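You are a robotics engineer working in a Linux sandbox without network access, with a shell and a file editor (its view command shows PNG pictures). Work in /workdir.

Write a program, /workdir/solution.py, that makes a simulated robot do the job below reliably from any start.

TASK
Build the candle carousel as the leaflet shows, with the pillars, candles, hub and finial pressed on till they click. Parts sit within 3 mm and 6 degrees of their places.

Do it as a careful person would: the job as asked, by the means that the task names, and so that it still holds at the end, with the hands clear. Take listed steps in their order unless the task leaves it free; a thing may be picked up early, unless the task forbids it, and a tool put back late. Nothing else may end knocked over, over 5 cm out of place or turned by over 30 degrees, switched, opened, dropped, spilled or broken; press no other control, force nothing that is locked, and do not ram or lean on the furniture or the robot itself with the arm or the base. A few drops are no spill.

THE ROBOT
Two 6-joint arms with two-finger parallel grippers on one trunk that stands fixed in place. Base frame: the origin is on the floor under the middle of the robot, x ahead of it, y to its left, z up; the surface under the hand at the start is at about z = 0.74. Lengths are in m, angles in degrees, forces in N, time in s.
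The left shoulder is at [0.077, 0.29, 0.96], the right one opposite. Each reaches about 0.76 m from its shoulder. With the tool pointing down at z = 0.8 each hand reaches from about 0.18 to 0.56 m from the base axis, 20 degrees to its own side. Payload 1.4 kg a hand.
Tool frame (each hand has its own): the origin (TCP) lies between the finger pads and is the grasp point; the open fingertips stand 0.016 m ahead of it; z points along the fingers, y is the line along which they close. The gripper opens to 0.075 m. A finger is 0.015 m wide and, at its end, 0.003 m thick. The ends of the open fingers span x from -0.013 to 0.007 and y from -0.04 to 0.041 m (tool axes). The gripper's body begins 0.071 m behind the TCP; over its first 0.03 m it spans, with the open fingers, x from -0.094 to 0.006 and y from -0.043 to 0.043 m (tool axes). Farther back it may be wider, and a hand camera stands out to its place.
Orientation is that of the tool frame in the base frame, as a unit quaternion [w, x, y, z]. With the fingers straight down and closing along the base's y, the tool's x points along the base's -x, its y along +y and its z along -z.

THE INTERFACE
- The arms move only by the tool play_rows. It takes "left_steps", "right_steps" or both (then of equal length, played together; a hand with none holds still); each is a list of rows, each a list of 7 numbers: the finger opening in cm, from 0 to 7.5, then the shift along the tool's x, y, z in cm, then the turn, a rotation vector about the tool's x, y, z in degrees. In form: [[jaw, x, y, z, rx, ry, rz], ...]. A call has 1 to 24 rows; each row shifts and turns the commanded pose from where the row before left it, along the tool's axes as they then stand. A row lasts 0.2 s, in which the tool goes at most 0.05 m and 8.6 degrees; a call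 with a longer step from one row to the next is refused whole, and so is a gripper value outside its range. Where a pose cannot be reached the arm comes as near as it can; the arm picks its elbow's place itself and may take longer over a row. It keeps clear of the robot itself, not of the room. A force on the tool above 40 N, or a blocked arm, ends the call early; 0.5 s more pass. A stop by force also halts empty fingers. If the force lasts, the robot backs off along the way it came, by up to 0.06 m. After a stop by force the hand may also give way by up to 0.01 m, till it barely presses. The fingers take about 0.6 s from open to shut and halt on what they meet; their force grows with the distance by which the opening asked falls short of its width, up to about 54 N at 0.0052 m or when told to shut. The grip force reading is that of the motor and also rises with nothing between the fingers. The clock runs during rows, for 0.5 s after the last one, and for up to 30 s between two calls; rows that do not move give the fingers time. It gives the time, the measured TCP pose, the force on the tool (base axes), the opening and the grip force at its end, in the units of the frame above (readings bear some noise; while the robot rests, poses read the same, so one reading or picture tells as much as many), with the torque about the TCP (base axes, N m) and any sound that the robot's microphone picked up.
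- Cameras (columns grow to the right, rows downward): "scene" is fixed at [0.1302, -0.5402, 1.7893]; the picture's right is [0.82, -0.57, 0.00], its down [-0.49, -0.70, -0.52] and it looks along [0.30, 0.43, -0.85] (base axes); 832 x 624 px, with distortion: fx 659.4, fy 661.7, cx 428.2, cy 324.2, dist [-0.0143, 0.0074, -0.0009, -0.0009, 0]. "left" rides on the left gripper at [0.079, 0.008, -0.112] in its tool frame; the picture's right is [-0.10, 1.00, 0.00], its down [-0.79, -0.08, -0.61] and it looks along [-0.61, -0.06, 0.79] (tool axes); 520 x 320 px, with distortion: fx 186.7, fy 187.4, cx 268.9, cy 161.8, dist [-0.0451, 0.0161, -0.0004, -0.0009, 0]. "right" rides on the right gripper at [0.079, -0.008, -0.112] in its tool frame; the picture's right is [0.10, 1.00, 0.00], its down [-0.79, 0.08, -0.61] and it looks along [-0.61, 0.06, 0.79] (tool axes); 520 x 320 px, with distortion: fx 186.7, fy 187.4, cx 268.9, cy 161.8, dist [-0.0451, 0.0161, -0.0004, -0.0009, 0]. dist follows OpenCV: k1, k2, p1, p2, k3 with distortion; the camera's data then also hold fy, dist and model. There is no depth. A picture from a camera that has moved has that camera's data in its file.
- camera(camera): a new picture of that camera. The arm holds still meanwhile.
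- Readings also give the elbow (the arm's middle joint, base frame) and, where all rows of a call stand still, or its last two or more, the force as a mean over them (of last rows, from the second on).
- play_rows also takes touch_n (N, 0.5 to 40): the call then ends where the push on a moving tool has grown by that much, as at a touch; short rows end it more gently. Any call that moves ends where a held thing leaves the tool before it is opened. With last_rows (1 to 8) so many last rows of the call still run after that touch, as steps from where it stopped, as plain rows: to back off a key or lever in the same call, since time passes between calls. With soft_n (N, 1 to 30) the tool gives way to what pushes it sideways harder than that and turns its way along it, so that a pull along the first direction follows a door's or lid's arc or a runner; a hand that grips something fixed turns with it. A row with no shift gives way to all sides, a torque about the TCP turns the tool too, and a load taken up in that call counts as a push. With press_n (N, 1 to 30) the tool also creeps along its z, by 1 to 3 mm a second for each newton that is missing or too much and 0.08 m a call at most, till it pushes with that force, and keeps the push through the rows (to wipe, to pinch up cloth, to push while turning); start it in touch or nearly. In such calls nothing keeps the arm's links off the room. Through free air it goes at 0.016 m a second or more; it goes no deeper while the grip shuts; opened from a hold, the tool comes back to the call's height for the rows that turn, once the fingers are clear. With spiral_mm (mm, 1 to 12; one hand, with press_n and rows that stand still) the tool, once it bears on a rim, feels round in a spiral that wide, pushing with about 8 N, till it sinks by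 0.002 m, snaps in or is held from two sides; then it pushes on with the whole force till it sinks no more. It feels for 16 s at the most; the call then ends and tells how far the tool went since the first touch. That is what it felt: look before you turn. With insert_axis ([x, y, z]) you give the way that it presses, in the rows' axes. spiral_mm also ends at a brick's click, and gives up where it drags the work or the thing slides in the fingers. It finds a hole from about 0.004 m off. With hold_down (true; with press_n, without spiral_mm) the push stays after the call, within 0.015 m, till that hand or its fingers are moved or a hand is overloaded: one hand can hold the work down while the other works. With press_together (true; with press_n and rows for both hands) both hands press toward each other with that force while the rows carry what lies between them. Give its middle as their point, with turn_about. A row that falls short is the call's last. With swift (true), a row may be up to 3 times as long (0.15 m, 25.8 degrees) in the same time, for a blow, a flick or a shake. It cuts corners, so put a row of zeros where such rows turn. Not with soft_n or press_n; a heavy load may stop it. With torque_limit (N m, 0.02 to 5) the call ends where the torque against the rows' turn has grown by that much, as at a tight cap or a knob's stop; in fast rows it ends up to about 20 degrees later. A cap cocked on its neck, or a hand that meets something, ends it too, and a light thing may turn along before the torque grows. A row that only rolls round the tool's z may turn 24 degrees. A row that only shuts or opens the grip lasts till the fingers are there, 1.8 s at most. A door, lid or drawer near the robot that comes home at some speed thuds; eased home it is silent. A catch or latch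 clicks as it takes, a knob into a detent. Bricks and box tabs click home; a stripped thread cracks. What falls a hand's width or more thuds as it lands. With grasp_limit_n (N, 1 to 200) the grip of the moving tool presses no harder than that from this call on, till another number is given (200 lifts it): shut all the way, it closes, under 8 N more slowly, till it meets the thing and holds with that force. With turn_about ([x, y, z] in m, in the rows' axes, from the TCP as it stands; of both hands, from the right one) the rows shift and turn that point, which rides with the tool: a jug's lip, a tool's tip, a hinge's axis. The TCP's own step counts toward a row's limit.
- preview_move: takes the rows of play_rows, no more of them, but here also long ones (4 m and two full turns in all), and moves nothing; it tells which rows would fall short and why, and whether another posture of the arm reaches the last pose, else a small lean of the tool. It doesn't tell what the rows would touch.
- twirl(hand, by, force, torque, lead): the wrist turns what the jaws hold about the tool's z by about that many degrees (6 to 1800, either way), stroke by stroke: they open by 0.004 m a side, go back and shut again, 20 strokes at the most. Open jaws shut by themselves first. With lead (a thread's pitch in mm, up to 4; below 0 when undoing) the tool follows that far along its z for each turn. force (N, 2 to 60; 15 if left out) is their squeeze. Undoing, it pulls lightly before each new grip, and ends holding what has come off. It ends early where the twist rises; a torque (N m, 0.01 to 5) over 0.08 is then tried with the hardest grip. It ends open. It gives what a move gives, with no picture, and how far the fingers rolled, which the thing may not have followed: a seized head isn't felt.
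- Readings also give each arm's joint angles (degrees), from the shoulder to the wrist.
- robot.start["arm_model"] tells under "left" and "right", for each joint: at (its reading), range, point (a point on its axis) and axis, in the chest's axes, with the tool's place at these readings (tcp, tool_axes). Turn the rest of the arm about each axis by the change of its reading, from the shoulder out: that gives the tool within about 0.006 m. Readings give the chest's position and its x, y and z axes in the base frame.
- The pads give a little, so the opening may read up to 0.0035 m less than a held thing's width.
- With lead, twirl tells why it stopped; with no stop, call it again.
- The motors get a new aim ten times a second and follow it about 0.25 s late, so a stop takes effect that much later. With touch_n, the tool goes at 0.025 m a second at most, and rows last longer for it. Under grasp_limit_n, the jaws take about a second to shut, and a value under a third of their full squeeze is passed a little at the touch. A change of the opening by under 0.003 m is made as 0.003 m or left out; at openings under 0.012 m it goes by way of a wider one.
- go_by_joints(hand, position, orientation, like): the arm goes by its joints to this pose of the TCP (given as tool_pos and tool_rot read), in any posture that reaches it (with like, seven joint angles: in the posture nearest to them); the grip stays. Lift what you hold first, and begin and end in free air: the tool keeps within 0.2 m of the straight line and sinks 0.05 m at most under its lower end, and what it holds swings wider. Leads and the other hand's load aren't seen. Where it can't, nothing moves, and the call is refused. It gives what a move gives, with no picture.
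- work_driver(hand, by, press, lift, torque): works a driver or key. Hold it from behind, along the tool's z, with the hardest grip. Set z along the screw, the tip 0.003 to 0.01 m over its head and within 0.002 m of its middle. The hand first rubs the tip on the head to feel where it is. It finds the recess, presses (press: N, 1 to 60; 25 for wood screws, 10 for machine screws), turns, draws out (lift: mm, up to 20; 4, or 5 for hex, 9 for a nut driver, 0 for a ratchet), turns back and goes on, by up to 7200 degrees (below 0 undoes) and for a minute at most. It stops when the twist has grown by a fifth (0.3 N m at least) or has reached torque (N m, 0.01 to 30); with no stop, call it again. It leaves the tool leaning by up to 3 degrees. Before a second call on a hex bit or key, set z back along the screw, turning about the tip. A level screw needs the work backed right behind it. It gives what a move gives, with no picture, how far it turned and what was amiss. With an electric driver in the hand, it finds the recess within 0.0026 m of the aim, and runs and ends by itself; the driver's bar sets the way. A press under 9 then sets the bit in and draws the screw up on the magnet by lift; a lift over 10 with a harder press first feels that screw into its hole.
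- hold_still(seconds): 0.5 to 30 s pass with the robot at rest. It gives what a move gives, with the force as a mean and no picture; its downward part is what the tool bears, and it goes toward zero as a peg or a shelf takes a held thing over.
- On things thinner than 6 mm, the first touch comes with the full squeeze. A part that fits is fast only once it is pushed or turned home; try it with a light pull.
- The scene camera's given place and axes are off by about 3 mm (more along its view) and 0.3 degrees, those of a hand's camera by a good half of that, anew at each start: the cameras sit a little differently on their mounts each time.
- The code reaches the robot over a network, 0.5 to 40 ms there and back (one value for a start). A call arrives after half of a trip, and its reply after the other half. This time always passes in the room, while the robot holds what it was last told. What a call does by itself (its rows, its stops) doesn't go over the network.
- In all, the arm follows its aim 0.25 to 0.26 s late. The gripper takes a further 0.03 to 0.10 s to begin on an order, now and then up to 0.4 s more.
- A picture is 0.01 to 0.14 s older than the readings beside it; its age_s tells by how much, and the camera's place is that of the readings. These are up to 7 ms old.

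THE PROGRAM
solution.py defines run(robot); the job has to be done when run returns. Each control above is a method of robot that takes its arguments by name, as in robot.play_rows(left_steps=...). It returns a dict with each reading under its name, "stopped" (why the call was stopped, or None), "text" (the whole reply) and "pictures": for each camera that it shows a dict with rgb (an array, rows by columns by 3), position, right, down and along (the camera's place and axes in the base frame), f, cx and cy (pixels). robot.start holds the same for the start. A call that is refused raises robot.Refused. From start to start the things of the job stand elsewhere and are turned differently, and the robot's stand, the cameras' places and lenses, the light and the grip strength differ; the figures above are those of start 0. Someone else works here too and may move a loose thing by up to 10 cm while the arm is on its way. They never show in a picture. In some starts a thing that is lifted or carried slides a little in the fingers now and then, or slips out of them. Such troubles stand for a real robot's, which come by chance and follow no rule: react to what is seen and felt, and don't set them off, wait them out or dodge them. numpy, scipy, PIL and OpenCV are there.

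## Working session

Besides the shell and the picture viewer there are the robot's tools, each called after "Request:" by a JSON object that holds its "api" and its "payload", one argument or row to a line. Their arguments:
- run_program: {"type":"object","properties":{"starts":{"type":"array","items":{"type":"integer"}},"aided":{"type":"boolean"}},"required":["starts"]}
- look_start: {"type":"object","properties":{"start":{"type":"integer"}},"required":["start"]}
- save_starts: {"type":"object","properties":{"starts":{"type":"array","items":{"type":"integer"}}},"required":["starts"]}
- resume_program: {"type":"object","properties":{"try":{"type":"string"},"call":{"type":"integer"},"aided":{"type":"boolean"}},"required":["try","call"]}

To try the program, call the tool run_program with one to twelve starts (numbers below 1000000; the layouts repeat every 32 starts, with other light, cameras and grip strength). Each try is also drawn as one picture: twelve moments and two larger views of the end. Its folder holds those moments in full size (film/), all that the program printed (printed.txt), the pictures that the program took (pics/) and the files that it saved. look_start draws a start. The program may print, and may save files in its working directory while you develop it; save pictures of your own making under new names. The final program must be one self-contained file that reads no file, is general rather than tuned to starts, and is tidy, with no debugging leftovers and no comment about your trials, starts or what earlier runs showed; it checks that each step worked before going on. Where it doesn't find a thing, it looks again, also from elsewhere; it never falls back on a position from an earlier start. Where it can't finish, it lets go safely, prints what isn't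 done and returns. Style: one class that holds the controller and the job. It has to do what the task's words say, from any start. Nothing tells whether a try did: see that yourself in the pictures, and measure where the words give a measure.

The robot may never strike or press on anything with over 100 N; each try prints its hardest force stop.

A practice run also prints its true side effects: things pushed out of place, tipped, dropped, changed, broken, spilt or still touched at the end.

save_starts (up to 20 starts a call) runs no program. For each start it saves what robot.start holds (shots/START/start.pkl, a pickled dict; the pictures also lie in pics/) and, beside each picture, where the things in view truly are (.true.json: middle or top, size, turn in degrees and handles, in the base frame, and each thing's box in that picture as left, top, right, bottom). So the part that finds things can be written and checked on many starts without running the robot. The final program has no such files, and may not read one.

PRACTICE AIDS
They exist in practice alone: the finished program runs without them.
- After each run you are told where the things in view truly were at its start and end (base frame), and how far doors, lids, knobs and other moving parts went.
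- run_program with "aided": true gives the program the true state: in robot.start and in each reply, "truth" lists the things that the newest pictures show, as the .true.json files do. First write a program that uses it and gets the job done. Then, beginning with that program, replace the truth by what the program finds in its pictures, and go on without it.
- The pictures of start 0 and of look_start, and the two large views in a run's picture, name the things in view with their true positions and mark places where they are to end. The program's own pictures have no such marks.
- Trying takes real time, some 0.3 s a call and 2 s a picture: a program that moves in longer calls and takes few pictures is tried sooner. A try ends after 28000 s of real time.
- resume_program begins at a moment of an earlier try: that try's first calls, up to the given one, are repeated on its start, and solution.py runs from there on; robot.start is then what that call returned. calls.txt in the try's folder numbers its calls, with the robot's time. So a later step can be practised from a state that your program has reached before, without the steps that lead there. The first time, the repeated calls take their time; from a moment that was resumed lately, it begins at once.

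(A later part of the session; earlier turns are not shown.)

```bash
cd /workdir; cat src/i_job.py
```

```text
    # ------------------------------------------------------------ handling

    def engage(self, arm, jaw):
        """Get the other arm out of the way and choose this one's opening."""
        self.park(self.other(arm))
        arm.jaw = jaw

    def confirm(self, arm, part):
        """Look at a loose part from close by and tell whether it lies about where it was taken to."""
        expected, view = part.T, self.look(arm)
        self.review(view)
        self.note("confirm", part.kind, "%.2f/%d" % agreement(view.cache["found"], part), part in self.things, gap(expected, part.T)[:3] / MM, gap(expected, part.T)[3:] / DEG)
        return part in self.things and alike(part.kind, expected, part.T)

    def grasp(self, move):
        """Shut the jaws on a part. Returns False, with nothing touched, if it does not lie as the move expects."""
        arm, part, grip, jaw = move.arm, move.part, move.grip, JAWS[move.part.kind]
        self.engage(arm, jaw)
        self.travel(arm, backed(part.T @ move.hold))
        if not self.confirm(arm, part) or np.isinf(self.rate(arm, part.T @ move.hold, jaw, self.solids(part), ease=1)):
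            return False
        self.glide(arm, part.T @ move.hold, 0.008)
        view = self.look(arm)
        self.note("near", "%.2f/%d" % agreement(view.cache["found"], part))
        if not shows(view, part, 0.3):
            self.glide(arm, backed(arm.hand.T))
            return False
        self.settle(arm, part.T @ move.hold, 1 * MM, 1.2 * MM)
        self.set_jaw(arm, 0)
        self.note("shut", round(arm.opening / MM, 1), round(grip.width / MM, 1), gap(part.T @ move.hold, arm.hand.T)[:3] / MM)
        if abs(arm.opening + PAD_GIVE - grip.width) > 4 * MM:
            self.let_go(arm, jaw)
            raise Trouble(f"the jaws missed the {part.kind}")
        point, held = apply(move.hold @ inv(grip.hold), grip.point), inv(arm.hand.T) @ part.T
        across = held[:3, 1] * np.sign(held[1, 1]) if part.kind == "vane" else unit(Y - held[:3, 2] * held[1, 2])
        R = swing(across, Y) @ held[:3, :3]
        self.assume(part, arm.hand.T @ pose(apply(held, point) * (1, 0, 1) - R @ point, R), arm.hand, IN_HAND, point)
        arm.load = part
        return True

    def let_go(self, arm, jaw):
        arm.load = None
        self.set_jaw(arm, jaw)
        self.glide(arm, backed(arm.hand.T))

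    def check_load(self, arm):
        """Look at what the hand holds and find it anew if it has slid. Tells whether it has stayed put."""
        part, before, view = arm.load, arm.load.local, self.look(arm)
        self.note("load", "%.2f/%d" % agreement(view.cache["found"], part))
        if not shows(view, part, 0.5):
            slides = self.rng.normal(size=(4000, 6)) * SLIDE * self.rng.uniform(0.2, 1, (4000, 1))
            poses = arm.hand.T @ nudged(pose(), slides) @ before
            canvas = make_canvas(view, [thing for thing in self.things if thing is not part] + self.robot_parts, self.table)
            self.things.remove(part)
            self.probe.kind, self.probe.shape = part.kind, part.shape
            sighting = self.best_sighting(canvas, poses, arm.hand, 0)
            self.things.append(part)
            self.note("SLID?", "%.2f" % sighting.share, gap(before, inv(arm.hand.T) @ sighting.T)[:3] / MM if sighting.share else "", gap(before, inv(arm.hand.T) @ sighting.T)[3:] / DEG if sighting.share else "")
            if sighting.share > agreement(view.cache["found"], part)[0] + 0.15:
                T = nearest_turn(sighting.T, part.T, SYMMETRY.get(part.kind))
                self.assume(part, T, arm.hand, IN_HAND, apply(inv(T), arm.hand.T[:3, 3]))
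                self.align(view)
        change = gap(before, part.local)
        return np.linalg.norm(change[:3]) < 4 * MM and np.linalg.norm(change[3:]) < 5 * DEG

    def carrying(self, arm, T, near):
        """The tool's pose, close to `near`, that gives the load pose T or one that is as good."""
        return nearest_turn(T, near @ arm.load.local, KEYED.get(arm.load.kind)) @ inv(arm.load.local)

    def bear(self, arm, tool, force):
        """The command that presses the load down with this force while the tool is at that pose."""
        return straining(arm, tool, apply(tool, arm.load.local[:3, 3]), force)

    def descend(self, arm, tool, depth):
        """Lower the load in small steps past the pose of its first touch. Returns how deep it got."""
        tip = apply(arm.load.local, TIPS.get(arm.load.kind, np.zeros(3)))
        lag, force, height = gap(arm.hand.anchor, arm.command)[:3], 0.0, np.inf
        trace = []
        for _ in range(30):
            miss = apply(arm.hand.T, tip) - apply(tool, tip)
            stuck, height = miss[2] > height - 0.6 * MM, miss[2]
            trace.append("%.1f,%.1f,%.1f/%.0f" % (*(miss / MM), force))
            if height < -depth or stuck and force > 3:
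                break
            step = 3.5 * MM if height < -4 * MM else 2 * MM
            if height > 2.5 * MM:
                lag -= np.r_[0.7 * miss[:2], stuck * 1.5 * MM]
                step -= min(np.linalg.norm(miss[:2]) / 2, 1 * MM)
            else:
                force = force + 1.1 if stuck else force / 2
            self.play(arm, line(arm.command, pose(lag) @ self.bear(arm, raised(tool, height - step), force), 0.008))
        self.note("down", len(trace), *[t for t in trace if float(t.split(",")[2].split("/")[0]) < 3.5])
        return -height

    def enter(self, arm, mouth, near, depth):
        """Bring the load to the pose at which it first touches, and dab about there till it sinks in."""
        for aim in SEARCH:
            self.glide(arm, self.carrying(arm, raised(mouth.T, 9 * MM), near), 0.006)
            self.check_load(arm)
            tool = pose(aim) @ self.carrying(arm, mouth.T, near)
            if self.descend(arm, tool, depth) > 4.5 * MM:
                return
            self.pull(arm, raised(tool, 14 * MM))
            self.jostle(mouth.host)
            self.loosen(arm.load, IN_HAND / 2)
        raise Trouble(f"the {arm.load.kind} would not go in")

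    def pull(self, arm, tool):
        """Raise the load to this pose of the tool against friction."""
        for force in (0.7, 1.5, 3):
            self.play(arm, line(arm.command, self.bear(arm, tool, -force), 0.015))
            if arm.hand.T[2, 3] > tool[2, 3] - 1.5 * MM:
                break

    def jostle(self, thing):
        """Allow for what a touch does to the thing and to those that bear it."""
        while thing is not None:
            self.loosen(thing, PLAY.get(thing.kind, FIRM) if thing.play is None else thing.play)
            thing = thing.parent

    def push_home(self, arm, place, near, clicks):
        """Press the load down onto its seat; if it has to click, harder and harder till so many parts have."""
        upright = self.carrying(arm, pose(arm.load.T[:3, 3], place.T[:3, :3]), near)
        self.note("home", (arm.load.T[:3, 3] - place.T[:3, 3]) / MM, gap(upright, arm.hand.T)[3:] / DEG)
        if place.clicks:
            self.press(arm, upright, arm.load.T[:3, 3], (8, 12, 16, 20, 24, 28), clicks)
        else:
            self.play(arm, line(arm.command, self.bear(arm, upright, 0.5), 0.01))
        self.jostle(place.host)

    def press(self, arm, tool, point, forces, clicks):
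        """Bear down at a point with one force after the other, till so many parts have clicked home."""
        for force in forces:
            up, down = (np.linspace(1, force, min(most, round(force / step) + 2))[1:] for most, step in ((14, 1.5), (9, 2.5)))
            self.play(arm, list(straining(arm, tool, point, np.r_[up, force, force, down[-2::-1], 0.5])), pressing=True)
            self.note("push", force, gap(tool, arm.hand.T)[:3] / MM, self.clicks - clicks)
            if self.clicks >= clicks:
                break

    def pin(self, part, place):
        """Take a part to stand on the axis of its place; its height stays to be measured."""
        seen = inv(place.T) @ part.T
        play = PLAY.get(part.kind, FIRM) if part.play is None else part.play
        self.assume(part, raised(nearest_turn(place.T, part.T, KEYED.get(part.kind)), seen[2, 3]), place.host,
                    np.maximum(play, spread(0, 0, 1.5, 2)), TIPS.get(part.kind, np.zeros(3)))

    def release(self, arm, place):
        """Let go of the load, and count it as built in if it is seen to sit in a seat."""
        part = arm.load
        if place.host is None:
            self.suppose(part, part.T)
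        else:
            self.pin(part, place)
        if place in self.seats["yoke"]:
            self.first("turntable").play = GUIDED
            self.pin(self.first("turntable"), self.seats["turntable"][0])
        self.let_go(arm, arm.opening + JAW_PLAY)
        view = self.picture(arm)
        if place in self.seats["turntable"] + self.seats["hub"]:
            self.find_spin(view, part, math.pi / len(SYMMETRY[part.kind]))
        self.align(view)
        height = (inv(place.T) @ part.T)[2, 3]
        self.note("RELEASED", part.kind, "%.2f/%d" % agreement(view.cache["found"], part), (inv(place.T) @ part.T)[:3, 3] / MM, "tilt %.1f" % (tilt_of(inv(place.T) @ part.T) / DEG))
        part.seat = place if place in self.seats[part.kind] and shows(view, part, 0.4) and height < 2.5 * MM else None
        self.review(view)

    def deliver(self, arm, wish=None):
        """Put the load at the place wished for, or else wherever it can be gripped anew."""
        for _ in range(3):
            place, near = self.destination(arm, wish)
            mouths = [Place(place.host, raised(place.at, place.depth))]
            if place in self.seats["yoke"]:
                rod = self.first("turntable")
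                mouths.insert(0, Place(rod, inv(rod.T) @ pose(apply(rod.T, ROD_TOP), place.T[:3, :3])))
            self.travel(arm, self.carrying(arm, raised(mouths[0].T, 25 * MM), near))
            self.loosen(arm.load, IN_HAND)
            if self.check_load(arm):
                break
        clicks = self.clicks
        if place.host is None:
            self.glide(arm, self.carrying(arm, raised(place.T, 9 * MM), near), 0.006)
            self.descend(arm, self.carrying(arm, place.T, near), 0.5 * MM)
        else:
            for mouth in mouths:
                self.enter(arm, mouth, near, place.depth + 3 * MM)
            self.push_home(arm, place, near, clicks + 1)
        self.release(arm, place)

    def carry(self, move):
        """Take a part to the place that a move names."""
        self.note("MOVE", move.part.kind, move.arm.name, "cost %.1f" % move.cost, "from", move.part.T[:3, 3] / MM, "to", move.place.host.kind if move.place.host else "table", move.place.T[:3, 3] / MM, "grip", move.grip.point / MM, move.grip.hold[:3, 2].round(2), "askew" * bool(move.grip.becomes))
        if self.grasp(move):
            self.glide(move.arm, raised(move.arm.hand.T, HOVER), 0.008)
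            self.check_load(move.arm)
            self.deliver(move.arm, move.place)

    def turn_rotor(self, kind, turn):
        """Push one of the rotor's trees or vanes along with a fingertip."""
        move, rotor = self.plan_poke(kind, turn), self.first("turntable")
        self.note("POKE", kind, round(turn / DEG), "cost %.1f" % move.cost)
        if move.arm is None:
            raise Trouble("the rotor cannot be turned")
        arm, (lead, touch) = move.arm, np.copysign(POKES[kind][2:], turn)
        offset = move.hold[:3, 3] - self.poke_point(move.part, -lead)
        self.engage(arm, 0)
        self.travel(arm, raised(move.hold, HOVER))
        self.look(arm)
        angles = np.r_[np.linspace(-lead, turn - touch, math.ceil(abs(turn + lead) / (5 * DEG))), turn - 0.8 * lead]
        tools = pose(offset + [self.poke_point(move.part, angle) for angle in angles], move.hold[:3, :3])
        self.glide(arm, tools[0], 0.008)
        self.settle(arm, tools[0], 2 * MM, 2 * MM)
        self.play(arm, list(reading_for(arm, tools)))
        self.glide(arm, raised(arm.hand.T, HOVER))
        rotor.anchor = rotor.anchor @ spin(turn)
        view = self.picture(arm)
        self.find_spin(view, rotor, 21 * DEG)
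        self.align(view)

    def drag(self, part):
        """Slide a part that cannot be gripped where it lies under a fingertip to a better place."""
        move = self.plan_drag(part)
        if move.arm is None:
            self.things.remove(part)
            raise Trouble(f"the hands cannot get at the {part.kind}")
        self.note("DRAG", part.kind, move.arm.name, part.T[:3, 3] / MM, move.place.T[:3, 3] / MM, (part.T @ move.hold)[:3, 2].round(2))
        arm, shift = move.arm, pose(move.place.T[:3, 3] - part.T[:3, 3])
        self.engage(arm, 0)
        self.travel(arm, raised(part.T @ move.hold, HOVER))
        if self.confirm(arm, part):
            start = raised(part.T @ move.hold, -2 * MM)
            self.glide(arm, raised(start, 8 * MM), 0.008)
            self.settle(arm, raised(start, 8 * MM), 2 * MM, 4 * MM)
            tools = [start] * 3 + line(start, shift @ start, 0.008)
            self.play(arm, line(arm.command, straining(arm, start, apply(start, FINGERTIP), 0), 0.008)
                      + [straining(arm, tool, apply(tool, FINGERTIP), min(2 + k, 4)) for k, tool in enumerate(tools)])
            self.play(arm, line(arm.command, reading_for(arm, raised(shift @ start, HOVER)), 0.012))
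            self.suppose(part, shift @ part.T)
            self.confirm(arm, part)

    # ------------------------------------------------------------ the job

    def clicking(self):
        """The built-in parts that have to be clicked home."""
        return [thing for thing in self.kit if thing.seat and thing.seat.clicks]

    def press_again(self):
        """Grip and press the parts that click in turn, since one of them is heard not to be home."""
        parts = self.clicking()
        for part in sorted(parts, key=lambda thing: (thing.kind != "pillar", thing.kind == "candle")):
            if self.clicks < len(parts):
                start = self.station(part, Place(None, part.T))
                move = self.cheapest(part, start, [start], [0])
                self.note("REPRESS", part.kind, move.cost, self.clicks, len(parts))
                if move.arm and self.grasp(move):
                    self.push_home(move.arm, part.seat, move.arm.hand.T, self.clicks + 1)
                    self.release(move.arm, part.seat)

    def advance(self, kind):
        """Do the next thing toward seating a part of this kind."""
        self.review(self.look())
        parts = [thing for thing in self.loose() if thing.kind == kind]
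        if not parts:
            return self.search(kind)
        move = kind in ("turntable", "pillar", "yoke") and self.clearing() or self.choose(parts)
        if move.part is None:
            self.drag(parts[self.rng.integers(len(parts))])
        elif move.turn:
            self.turn_rotor(POKED[kind], np.clip(move.turn, -POKE, POKE))
        else:
            self.carry(move)

    def recover(self):
        """Get the hands empty and into free air after a setback."""
        for arm in self.arms:
            if arm.load and arm.opening < EMPTY:
                self.assume(arm.load, arm.load.T, None, FIRM)
                self.things.remove(arm.load)
                self.fallen.add(arm.load.kind)
                arm.load = None
            elif arm.load:
                self.glide(arm, raised(arm.hand.T, HOVER), 0.008, pressing=True)
                self.check_load(arm)
                self.deliver(arm)

    def build(self):
        self.survey()
        setbacks = pressings = 0
        for _ in range(200):
            kind = next((kind for kind in SEATS if self.vacant(kind)), None)
            self.note("STEP", kind)
            try:
                self.recover()
                if self.clicks < len(self.clicking()) and pressings < 4:
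                    pressings += 1
                    self.press_again()
                elif kind:
                    self.advance(kind)
                else:
                    break
            except Trouble as trouble:
                self.note("TROUBLE", trouble)
                setbacks += 1
                if setbacks > 15:
                    raise

    def run(self):
        try:
            self.build()
        except Trouble as trouble:
            print("Giving up:", trouble)
        for arm in self.arms:
            self.park(arm)
        left = [f"{len(self.vacant(kind))} x {kind}" for kind in SEATS if self.vacant(kind)]
        print("Not built in: " + ", ".join(left) if left else "All parts are built in.")
```

```bash
cd /workdir; cat src/f_control.py src/e2_grips.py
```

```text
from e_body import *
# ---------------------------------------------------------------- the controller and the job

WIDE, EMPTY = 0.075, 0.003
POKE, REGRIP = 60 * DEG, 4.0     # the rotor's turn by one poke, and the cost of gripping anew
SURVEY = ((0.22, 0.12), (0.1, 0.1), (0.12, 0.44), (0.36, 0.42))     # from the table's near edge and to the side
KIT = {"leaflet": 1, "base": 1, "tray": 1, "rack": 1, "yoke": 1, "turntable": 1, "block": 1, "hub": 1, "pillar": 3,
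       "candle": 3, "vane": 6, "tree": 3, "finial": 1}


class Trouble(Exception):
    """A step that did not work as planned."""


@dataclass(eq=False)
class Arm:
    name: str
    foot: np.ndarray
    hand: Frame                 # anchored at the reading
    camera: Frame
    fingers: list
    command: np.ndarray
    jaw: float = WIDE
    opening: float = WIDE
    joints: np.ndarray = None
    load: Frame = None


@dataclass(order=True)
class Sighting:
    """A pose that a picture suggests for a thing, with the share of its edges that are seen there."""
    merit: float = 0
    share: float = 0
    T: np.ndarray = field(default=None, compare=False)
    holder: Frame = field(default=None, compare=False)
    size: int = field(default=0, compare=False)


@dataclass
class Station:
    """A place for a part, after a turn of the rotor: by arm and grip, the cost of holding it there and the tool's pose."""
    place: Place
    turn: float
    penalty: float
    costs: np.ndarray
    tools: np.ndarray


@dataclass(eq=False)
class Move:
    """One carry of a part to a place, after a turn of the rotor; `hold` is the tool's pose in the part's frame."""
    cost: float = np.inf
    part: Frame = None
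    arm: Arm = None
    grip: Grip = None
    hold: np.ndarray = None
    place: Place = None
    turn: float = 0.0

    def __lt__(self, other):
        return self.cost < other.cost


class Carousel:
    """Finds the kit's parts, builds the carousel from them and checks each step."""

    def __init__(self, robot):
        self.robot = robot
        self.state, self.covariance, self.used = np.zeros(330), np.zeros((330, 330)), 0
        self.things, self.robot_parts, self.clicks = [], [], 0
        self.arms = [self.make_arm(name, robot.start) for name in HANDS]
        self.scene = self.track(Frame(camera_pose(robot.start["pictures"]["scene"])), spread(3, 0.3, 4))
        self.kit = [Frame(pose(), None, kind, SHAPES[kind]) for kind, count in KIT.items() for _ in range(count)]
        self.table, self.rng, self.tried = np.array([(0.35, -0.5), (0.8, 0.6)]), np.random.default_rng(0), []
        self.probe, self.fallen = Frame(pose()), set()
        self.seats = {kind: [Place(self.first(host), at, depth, clicks) for at in poses]
                      for kind, (host, poses, depth, clicks) in SEATS.items()}
        self.read(robot.start)

    def first(self, kind):
        return next(thing for thing in self.kit if thing.kind == kind)

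    def other(self, arm):
        return self.arms[1 - self.arms.index(arm)]

    def make_arm(self, name, start):
        reading = tool_pose(start, name)
        hand = self.track(Frame(reading), ARM_SPREAD)
        hand.error[6:10] = SAG
        camera = self.track(Frame(inv(reading) @ camera_pose(start["pictures"][name]), hand), spread(1.8, 0.2))
        fingers = [Frame(pose(), hand, "finger", shape) for shape in FINGER_SHAPES]
        self.robot_parts += fingers + [Frame(pose(), hand, "palm", PALM_SHAPE)]
        foot = np.add(start["chest position"], start["arm_model"][name]["point"][0])
        return Arm(name, foot, hand, camera, fingers, reading)

    # ------------------------------------------------------------ the joint estimate

    def track(self, frame, deviations):
        """Let the frame's error start afresh at zero with these standard deviations."""
        if not len(frame.rows):
            frame.rows = np.arange(self.used, self.used + len(deviations))
            frame.error, frame.basis = self.state[self.used:self.used + len(deviations)], np.eye(6, len(deviations))
            self.used += len(deviations)
        frame.error[:] = self.covariance[frame.rows] = self.covariance[:, frame.rows] = 0
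        self.loosen(frame, deviations)
        return frame

    def loosen(self, frame, deviations):
        self.covariance[frame.rows, frame.rows] += deviations ** 2

    def assume(self, thing, T, parent, deviations, pivot=None):
        """Take the thing to have pose T and to move with that parent; it may be turned about its pivot."""
        thing.parent, thing.anchor = parent, T if parent is None else inv(parent.T) @ T
        self.track(thing, deviations)
        thing.basis[:3, 3:] = skew(thing.anchor[:3, :3] @ (thing.shape.centre if pivot is None else pivot))

    def doubt(self, frame):
        """Standard deviations of the frame's pose in its parent."""
        return np.sqrt(np.diag(frame.basis @ self.covariance[np.ix_(frame.rows, frame.rows)] @ frame.basis.T))

    def fit(self, views, wanted, free, reaches, prior=None):
        """Move the free frames till the wanted things' outlines lie on the pictures' edges.

        Returns the outlines, and the rows and information with which `learn` narrows the covariance.
        """
        rows = np.concatenate([frame.rows for frame in free])
        prior = self.state.copy() if prior is None else prior
        spread_of, found, information = self.covariance[np.ix_(rows, rows)], [], np.zeros((len(rows), len(rows)))
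        for stage, reach in enumerate(reaches):
            if stage % 2 == 0:
                found = [o for view in views for o in outlines(view, wanted, self.things + self.robot_parts, reach=reach)]
            for _ in range(2 if found else 0):
                rates, offsets, trust = edge_equations(found, free, reach)
                drift = (self.state - prior)[rows]
                offsets = offsets + rates @ drift
                for scale in (reach, 0.5 * reach, max(0.6, 0.3 * reach)):
                    weight = trust / (1 + ((offsets - rates @ drift) / scale) ** 2) ** 2 / max(1, reach / 2) ** 2
                    information = rates.T @ (rates * weight[:, None])
                    gain = np.linalg.solve(np.eye(len(rows)) + information @ spread_of, rates.T @ (weight * offsets))
                    drift = spread_of @ gain
                self.state[:] = prior + self.covariance[:, rows] @ gain
        for outline in found:
            match(outline, 1.5)
        return found, (rows, information)

    def learn(self, rows, information):
        columns = self.covariance[:, rows]
        self.covariance -= columns @ np.linalg.solve(np.eye(len(rows)) + information @ columns[rows],
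                                                     information) @ columns.T
        self.covariance = (self.covariance + self.covariance.T) / 2

    # ------------------------------------------------------------ moving

    def read(self, reply):
        """Take over the readings of both arms."""
        for arm in self.arms:
            joints = np.delete(reply[arm.name + "_joint angles"], 2) * DEG
            if arm.joints is not None:
                rows, kept = arm.hand.rows[-6:], math.exp(-np.linalg.norm(joints - arm.joints) / (25 * DEG))
                self.state[rows] *= kept
                self.covariance[rows] *= kept
                self.covariance[:, rows] *= kept
                self.covariance[rows, rows] += (1 - kept ** 2) * SLACK ** 2
            arm.joints, arm.opening = joints, reply[arm.name + "_opening"]
            arm.hand.anchor, arm.hand.basis = tool_pose(reply, arm.name), error_basis(arm, joints)
            for finger, sign in zip(arm.fingers, (1, -1)):
                finger.anchor = pose(sign * arm.opening / 2 * Y)

    def play(self, arm, targets, pressing=False, **options):
        """Command the tool through these poses, one row each. Returns the last reply."""
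        for first in range(0, len(targets), 24):
            rows = []
            for T in targets[first:first + 24]:
                step = inv(arm.command) @ T
                row = np.r_[100 * arm.jaw, 100 * step[:3, 3], rotvec(step[:3, :3]) / DEG].round(2)
                arm.command = arm.command @ pose(row[1:4] / 100, rot(row[4:] * DEG))
                rows.append(row.tolist())
            reply = self.robot.play_rows(**{arm.name + "_steps": rows}, **options)
            self.read(reply)
            heard = "".join(reply["text"].split("heard:")[1:])
            self.clicks += heard.count("snap") + heard.count("click") - heard.count("pop")
            if arm.load and arm.opening < EMPTY:
                raise Trouble(f"the {arm.load.kind} slipped out")
            if reply["stopped"] or "out of reach" in reply["text"]:
                arm.command = arm.hand.anchor
                if not pressing:
                    raise Trouble(f"the {arm.name} arm was held up")
                break
        return reply

    def glide(self, arm, goal, stride=0.012, **options):
        """Move the tool straight to a true pose."""
        return self.play(arm, line(arm.command, reading_for(arm, goal), stride), **options)

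    def set_jaw(self, arm, jaw):
        arm.jaw = min(jaw, WIDE)
        self.play(arm, [arm.command])

    def settle(self, arm, goal, across=0.5 * MM, along=1.5 * MM, point=np.zeros(3), tries=6):
        """Creep till a point that rides with the tool is where it would be at the goal, despite friction."""
        for _ in range(tries):
            miss = apply(goal, point) - apply(arm.hand.T, point)
            if np.linalg.norm(miss[:2]) < across and abs(miss[2]) < along:
                break
            turn = 0.5 * gap(arm.hand.T, goal)[3:]
            shift = miss * (1, 1, 0.8) - np.cross(turn, goal[:3, :3] @ point)
            self.play(arm, line(arm.command, nudged(arm.command, np.r_[shift, turn]), 0.006))

    def rotor(self):
        """The built-in things that turn with the turntable."""
        return [thing for thing in self.things if thing.seat
                and any(frame.kind == "turntable" for frame, _, _ in lineage(thing))]

    def turning(self, turn):
        """The motion of the rotor when it is turned so far."""
        axle = self.seats["turntable"][0].T
        return axle @ spin(turn) @ inv(axle)

    def solids(self, ignored=None, turn=0.0):
        """What an arm has to keep clear of, also as it would stand after a turn of the rotor."""
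        rotor, motion = self.rotor() if turn else (), self.turning(turn)
        return [(TRUNK, pose())] + [(thing.shape, motion @ thing.T if thing in rotor else thing.T)
                                    for thing in self.things if thing is not ignored]

    def room(self, arm, q, balls, solids):
        """The arm's clearance from the solids and from the other arm in each of these postures."""
        other = self.other(arm)
        centres, radii = body_balls(arm, q, balls)
        theirs, their_radii = body_balls(other, other.joints[None], BULK)
        ours, our_radii = body_balls(arm, q, BULK)
        apart = np.linalg.norm(ours[:, :, None] - theirs[0], axis=-1) - our_radii[:, None] - their_radii
        return np.minimum(clearance(centres, radii, solids), apart.min((1, 2)))

    def route(self, arm, goal):
        """A clear way to a true pose, as postures with their clearances."""
        balls = hand_balls(max(arm.jaw, arm.opening))
        balls = np.vstack([balls, load_balls(arm.load)]) if arm.load else balls
        solids, start = self.solids(arm.load), arm.hand.T
        (first, last), (_, slack) = joints_for(arm, np.array([start, goal]))
        if slack < -3 * DEG:
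            raise Trouble(f"out of the {arm.name} arm's reach")
        ends = self.room(arm, np.array([first, last]), balls, solids)
        for plans in via_postures(arm, start, goal):
            paths = [posture_path(arm, [first, *vias, last]) for vias in plans]
            rooms = np.split(self.room(arm, np.vstack([q for q, _ in paths]), balls, solids),
                             np.cumsum([len(q) for q, _ in paths])[:-1])
            options = []
            for (q, travelled), room in zip(paths, rooms):
                away = np.maximum(np.array([travelled, travelled[-1] - travelled]) - 0.06, 0)
                needed = np.minimum((np.minimum(ends - 2 * MM, 0.8 * ends)[:, None] + 0.15 * away).min(0), 14 * MM)
                if (room >= needed).all():
                    options.append(((np.diff(travelled) / stride_for(room[1:])).sum(), q, travelled, room))
            if options:
                return min(options, key=lambda option: option[0])[1:]
        raise Trouble(f"no clear way for the {arm.name} arm")

    def travel(self, arm, goal):
        """Move to a true pose around whatever stands in the way, slowly where there is little room."""
        q, travelled, room = self.route(arm, goal)
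        stride = np.minimum(stride_for(room), 0.012 + 0.4 * np.minimum(travelled, travelled[-1] - travelled))
        clock = np.r_[0, np.cumsum(np.diff(travelled) / np.minimum(stride[1:], stride[:-1]))]
        ticks = np.linspace(0, clock[-1], math.ceil(clock[-1] + 0.01) + 1)[1:]
        q = np.stack([np.interp(ticks, clock, column) for column in q.T], 1)
        self.play(arm, list(reading_for(arm, linkage(arm, q)[2])))
        arm.command = nudged(arm.command, 0.3 * gap(arm.command, arm.hand.anchor))

    def park(self, arm):
        if np.abs(arm.joints - PARKED).max() > 10 * DEG:
            self.travel(arm, linkage(arm, PARKED)[2])

    # ------------------------------------------------------------ looking

    def picture(self, arm=None):
        name = arm.name if arm else "scene"
        return make_view(self.robot.camera(camera=name)["pictures"][name], arm.camera if arm else self.scene)

    def look(self, arm=None):
        return self.align(self.picture(arm))

    def align(self, view):
        """Bring the estimate into line with a picture."""
        arm, prior = next((arm for arm in self.arms if arm.camera is view.camera), None), self.state.copy()
        wanted = self.things + (arm.fingers if arm and not arm.load else [])
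        free = list({frame: 0 for end in wanted + [view.camera] for frame, _, _ in lineage(end) if len(frame.rows)})
        for thing in self.things:
            self.loosen(thing, spread(0.1, 0.05, 0.03))
        unsure = self.doubt(arm.hand)[3:].max() / DEG if arm else 0
        if unsure > 0.6:
            fixed = [thing for thing in wanted if thing.parent is not arm.hand]
            turn = best_turn(view, outlines(view, fixed, self.things + self.robot_parts, 6, 8), min(6, 2.5 * unsure))
            nudge = gap(arm.hand.T, view.T @ pose(R=rot(turn)) @ inv(arm.camera.local))
            pull = self.covariance[:, arm.hand.rows] @ arm.hand.basis.T
            self.state += pull @ np.linalg.solve(arm.hand.basis @ pull[arm.hand.rows], nudge)
        found, evidence = self.fit([view], wanted, free, (6, 4, 3, 2, 1.5) if unsure > 0.6 else (4, 3, 2, 1.5), prior)
        self.learn(*evidence)
        view.cache["found"] = found
        return view

    def find_spin(self, view, thing, most):
        """Spin a thing, with what it bears, by the angle up to `most` at which a picture shows most of their edges."""
        riders = [rider for rider in self.things if any(frame is thing for frame, _, _ in lineage(rider))]
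        anchors, merits = thing.anchor @ spin(np.arange(-most, most + 0.01, 3 * DEG)), []
        for thing.anchor in anchors:
            found = outlines(view, riders, self.things + self.robot_parts)
            for outline in found:
                match(outline, 2)
            merits.append(sum((o.trust * np.exp(-(o.offsets / 2.5) ** 2) - 0.3).sum() for o in found))
        self.note("spin", thing.kind, round(3 * int(np.argmax(merits)) - most / DEG), np.array(merits).astype(int) - int(max(merits)))
        thing.anchor = anchors[np.argmax(merits)]
        self.loosen(thing, spread(0, 0, 0, 3))
from e_body import *
# ---------------------------------------------------------------- ways to hold the parts, and their places

PITCHES = np.arange(-130, 131, 10) * DEG
JAW_PLAY, PAD_GIVE = 14 * MM, 1.3 * MM
FINGERTIP = np.array([-1, 0, 16]) * MM
HOVER = 40 * MM
ROD_TOP, ROD_OVER_PEGS = 197 * MM * Z, 45 * MM
KEYED = {kind: SYMMETRY[kind] for kind in ("vane", "yoke")}     # the other parts fit however they are spun


@dataclass(eq=False)
class Grip:
    """The tool's pose in the part's frame, the point between the pads, the part's width there, and a penalty.

    Jaws that shut askew on a square bar roll it, so that the grip becomes another.
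    """
    hold: np.ndarray
    point: np.ndarray
    width: float
    cost: float
    becomes: "Grip" = None


def grips_at(point, width, depth, cost=0.0, heading=0.0, roll=0.0):
    """Grips at all pitches on a point (mm) that lies `depth` ahead of the TCP."""
    point = np.array(point) * MM
    holds = pose(point, about(X, roll) @ hand_axes(heading, PITCHES)) @ pose((2 * MM, 0, -depth * MM))
    return [Grip(hold, point, width * MM, cost) for hold in holds]


def vane_grips():
    grips = []
    for heading in (0, math.pi):
        for x, depth, cost in ((8, 9, 0), (8, 12, 0.3), (21, 9, 0.3), (21, 12, 0.6), (34, 13, 1.5)):
            square = grips_at((x, 0, 5.4), 9.8, depth, cost, heading)[6:21]
            grips += square
            for roll in (-30, -15, 15, 30) if depth > 9 else ():
                askew = grips_at((x, 0, 5.4), 9.8, depth, cost + abs(roll) / 20, heading, roll * DEG)[6:21]
                grips += [replace(grip, becomes=other) for grip, other in zip(askew, square)]
    return grips


def yoke_grips():
    grips = [grip for heading in ALL_ROUND[:8] for grip in grips_at((0, 0, 19), 27.4, 9, 0, heading)]
    grips += [grip for turn in (-90, 90) for grip in grips_at((0, 45, 7), 29.6, 11, 0.8, turn * DEG)]
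    return grips + [grip for heading in ALL_ROUND for grip in grips_at((0, 73, 6), 28, 12, 3, heading)[7:20]]


GRIPS = {
    "turntable": grips_at((0, 0, 100), 14.2, 3) + grips_at((0, 0, 123), 16.2, 3, 0.1) + grips_at((0, 0, 165), 7.4, 3, 0.6),
    "tree": grips_at((0, 0, 24), 24, 7) + grips_at((0, 0, 37), 22, 7, 0.3) + grips_at((0, 0, 22), 24, 11.5, 0.6),
    "pillar": grips_at((0, 0, 85), 15.8, 3) + grips_at((0, 0, 110), 16.5, 3, 0.3) + grips_at((0, 0, 78), 16.4, 12, 1),
    "candle": grips_at((0, 0, 45), 13.8, 3) + grips_at((0, 0, 57), 13.8, 6, 0.3) + grips_at((0, 0, 45), 13.8, 13, 1),
    "yoke": yoke_grips(),
    "hub": grips_at((0, 0, 20), 56, 7),
    "vane": vane_grips(),
    "finial": grips_at((0, 0, 21), 18.6, 7) + grips_at((0, 0, 21), 18.6, 10.5, 0.2) + grips_at((0, 0, 20), 18.6, 13, 0.8),
}
JAWS = {kind: min(max(grip.width for grip in grips) + JAW_PLAY, 0.075) for kind, grips in GRIPS.items()}


@functools.cache
def grip_table(kind):
    """For each grip on a kind of part: its penalty, and the index of the grip that it becomes."""
    index = {grip: k for k, grip in enumerate(GRIPS[kind])}
    return np.array([grip.cost for grip in index]), np.array([index[grip.becomes or grip] for grip in index])


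def backed(tools, distance=HOVER):
    return tools @ pose(-distance * Z)


@dataclass(eq=False)
class Place:
    """A pose for a part on a host (or on the table), reached `depth` below the part's first touch."""
    host: Frame
    at: np.ndarray
    depth: float = 0
    clicks: bool = False

    @property
    def T(self):
        return self.at if self.host is None else self.host.T @ self.at


def spots(places, z):
    return [pose(np.array([*place, z]) * MM) for place in places]


# In the leaflet's order: what bears each kind of part, where, how deep it goes in, and whether it clicks.
SEATS = {"turntable": ("base", spots([(0, 0)], 5.5), 19 * MM, False),
         "tree": ("turntable", list(spin(THIRDS) @ spots(TREE_SPOTS[:1], 23.5)), 9 * MM, False),
         "pillar": ("base", spots(PILLAR_SPOTS, 7.5), 8.5 * MM, True),
         "candle": ("base", spots(CUP_SPOTS, 19), 12 * MM, True),
         "yoke": ("base", spots([(0, 0)], 148), 9.5 * MM, False),
         "hub": ("turntable", spots([(0, 0)], 186.3), 12 * MM, True),
         "vane": ("hub", list(spin(SIXTHS) @ spots([(18.9, 0)], 29.2)), 12 * MM, False),
         "finial": ("hub", spots([(0, 0)], 29.2), 11.5 * MM, True)}
POKED = {"tree": "tree", "vane": "vane", "finial": "vane"}     # by what the rotor is turned for each kind of part
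# In the host's frame: the radius and height at which a fingertip pokes, and its lead at the start and at the touch.
POKES = {"tree": (38 * MM, 37 * MM, 55 * DEG, 28 * DEG), "vane": (50 * MM, 27 * MM, 28 * DEG, 11 * DEG)}
HANDLES = {"vane": np.array([(68, 0, 5), (95, 0, 5)]) * MM, "yoke": np.array([polar(55, a + 90 * DEG) for a in THIRDS]) * MM}
OUTLINE = make_shape(lathe([(0, 115), (92, 106), (92, 88), (172, 88), (172, 28), (214, 28), (214, 130), (240, 130)], DARK), [], 20)
SOCKET_DEPTHS = {"pillar": 8.5 * MM, "tree": 8.6 * MM, "candle": 13 * MM, "turntable": 23 * MM, "vane": 12 * MM}
# Roll and pitch in which a part can be set down on the table, with a penalty.
STANDS = {"turntable": [(0, 25, 3)], "tree": [(0, 97.5, 1)], "pillar": [(0, 90, 3)], "candle": [(0, 0, 1), (0, 90, 3)],
          "yoke": [(0, 0, 0)], "hub": [(0, 0, 0)], "vane": [(-30, 8, 0)], "finial": [(0, 0, 1), (0, 85, 1)]}

TIPS = {"vane": -12 * MM * Z}
SEARCH = [polar(1.1 * MM * math.sqrt(k), 2.4 * k) for k in (0, 0, *range(2, 18))]
IN_HAND = np.array([1 * MM, 0.4 * MM, 1 * MM, 1 * DEG, 2.5 * DEG, 1 * DEG])
SLIDE = np.array([9 * MM, 0, 9 * MM, 0, 20 * DEG, 0])
GUIDED = spread(0.2, 0.1, 0.1, 3)      # the turntable's play under the yoke
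FIRM = spread(0.2, 0.15, 0.1, 0.3)
PLAY = {"base": spread(0.7, 0, 0, 0.4), "turntable": spread(0.2, 1.5, 0.1, 3), "tree": spread(0.3, 1.5, 0.1, 1),
        "yoke": spread(0.5, 0.3, 0.3, 0.4), "vane": spread(0.3, 1.5, 0.2, 2), "candle": spread(0.2, 0.5, 0.1, 1),
        "finial": spread(0.2, 1, 0.1, 1)}

# Tool axes in which a shut gripper may touch things, and the lowest point of its tips in each.
TOUCHES = (hand_axes(ALL_ROUND[:, None, None], PITCHES[13:21, None]) @ about(Z, np.arange(-2, 3) * 45 * DEG)).reshape(-1, 3, 3)
TIP_BALLS = TOUCHES @ hand_balls(0)[hand_balls(0)[:, 2] > 14 * MM, :3].T
TOUCH_POINTS = TIP_BALLS[np.arange(len(TOUCHES)), :, TIP_BALLS[:, 2].argmin(1)] - 2 * MM * Z
```

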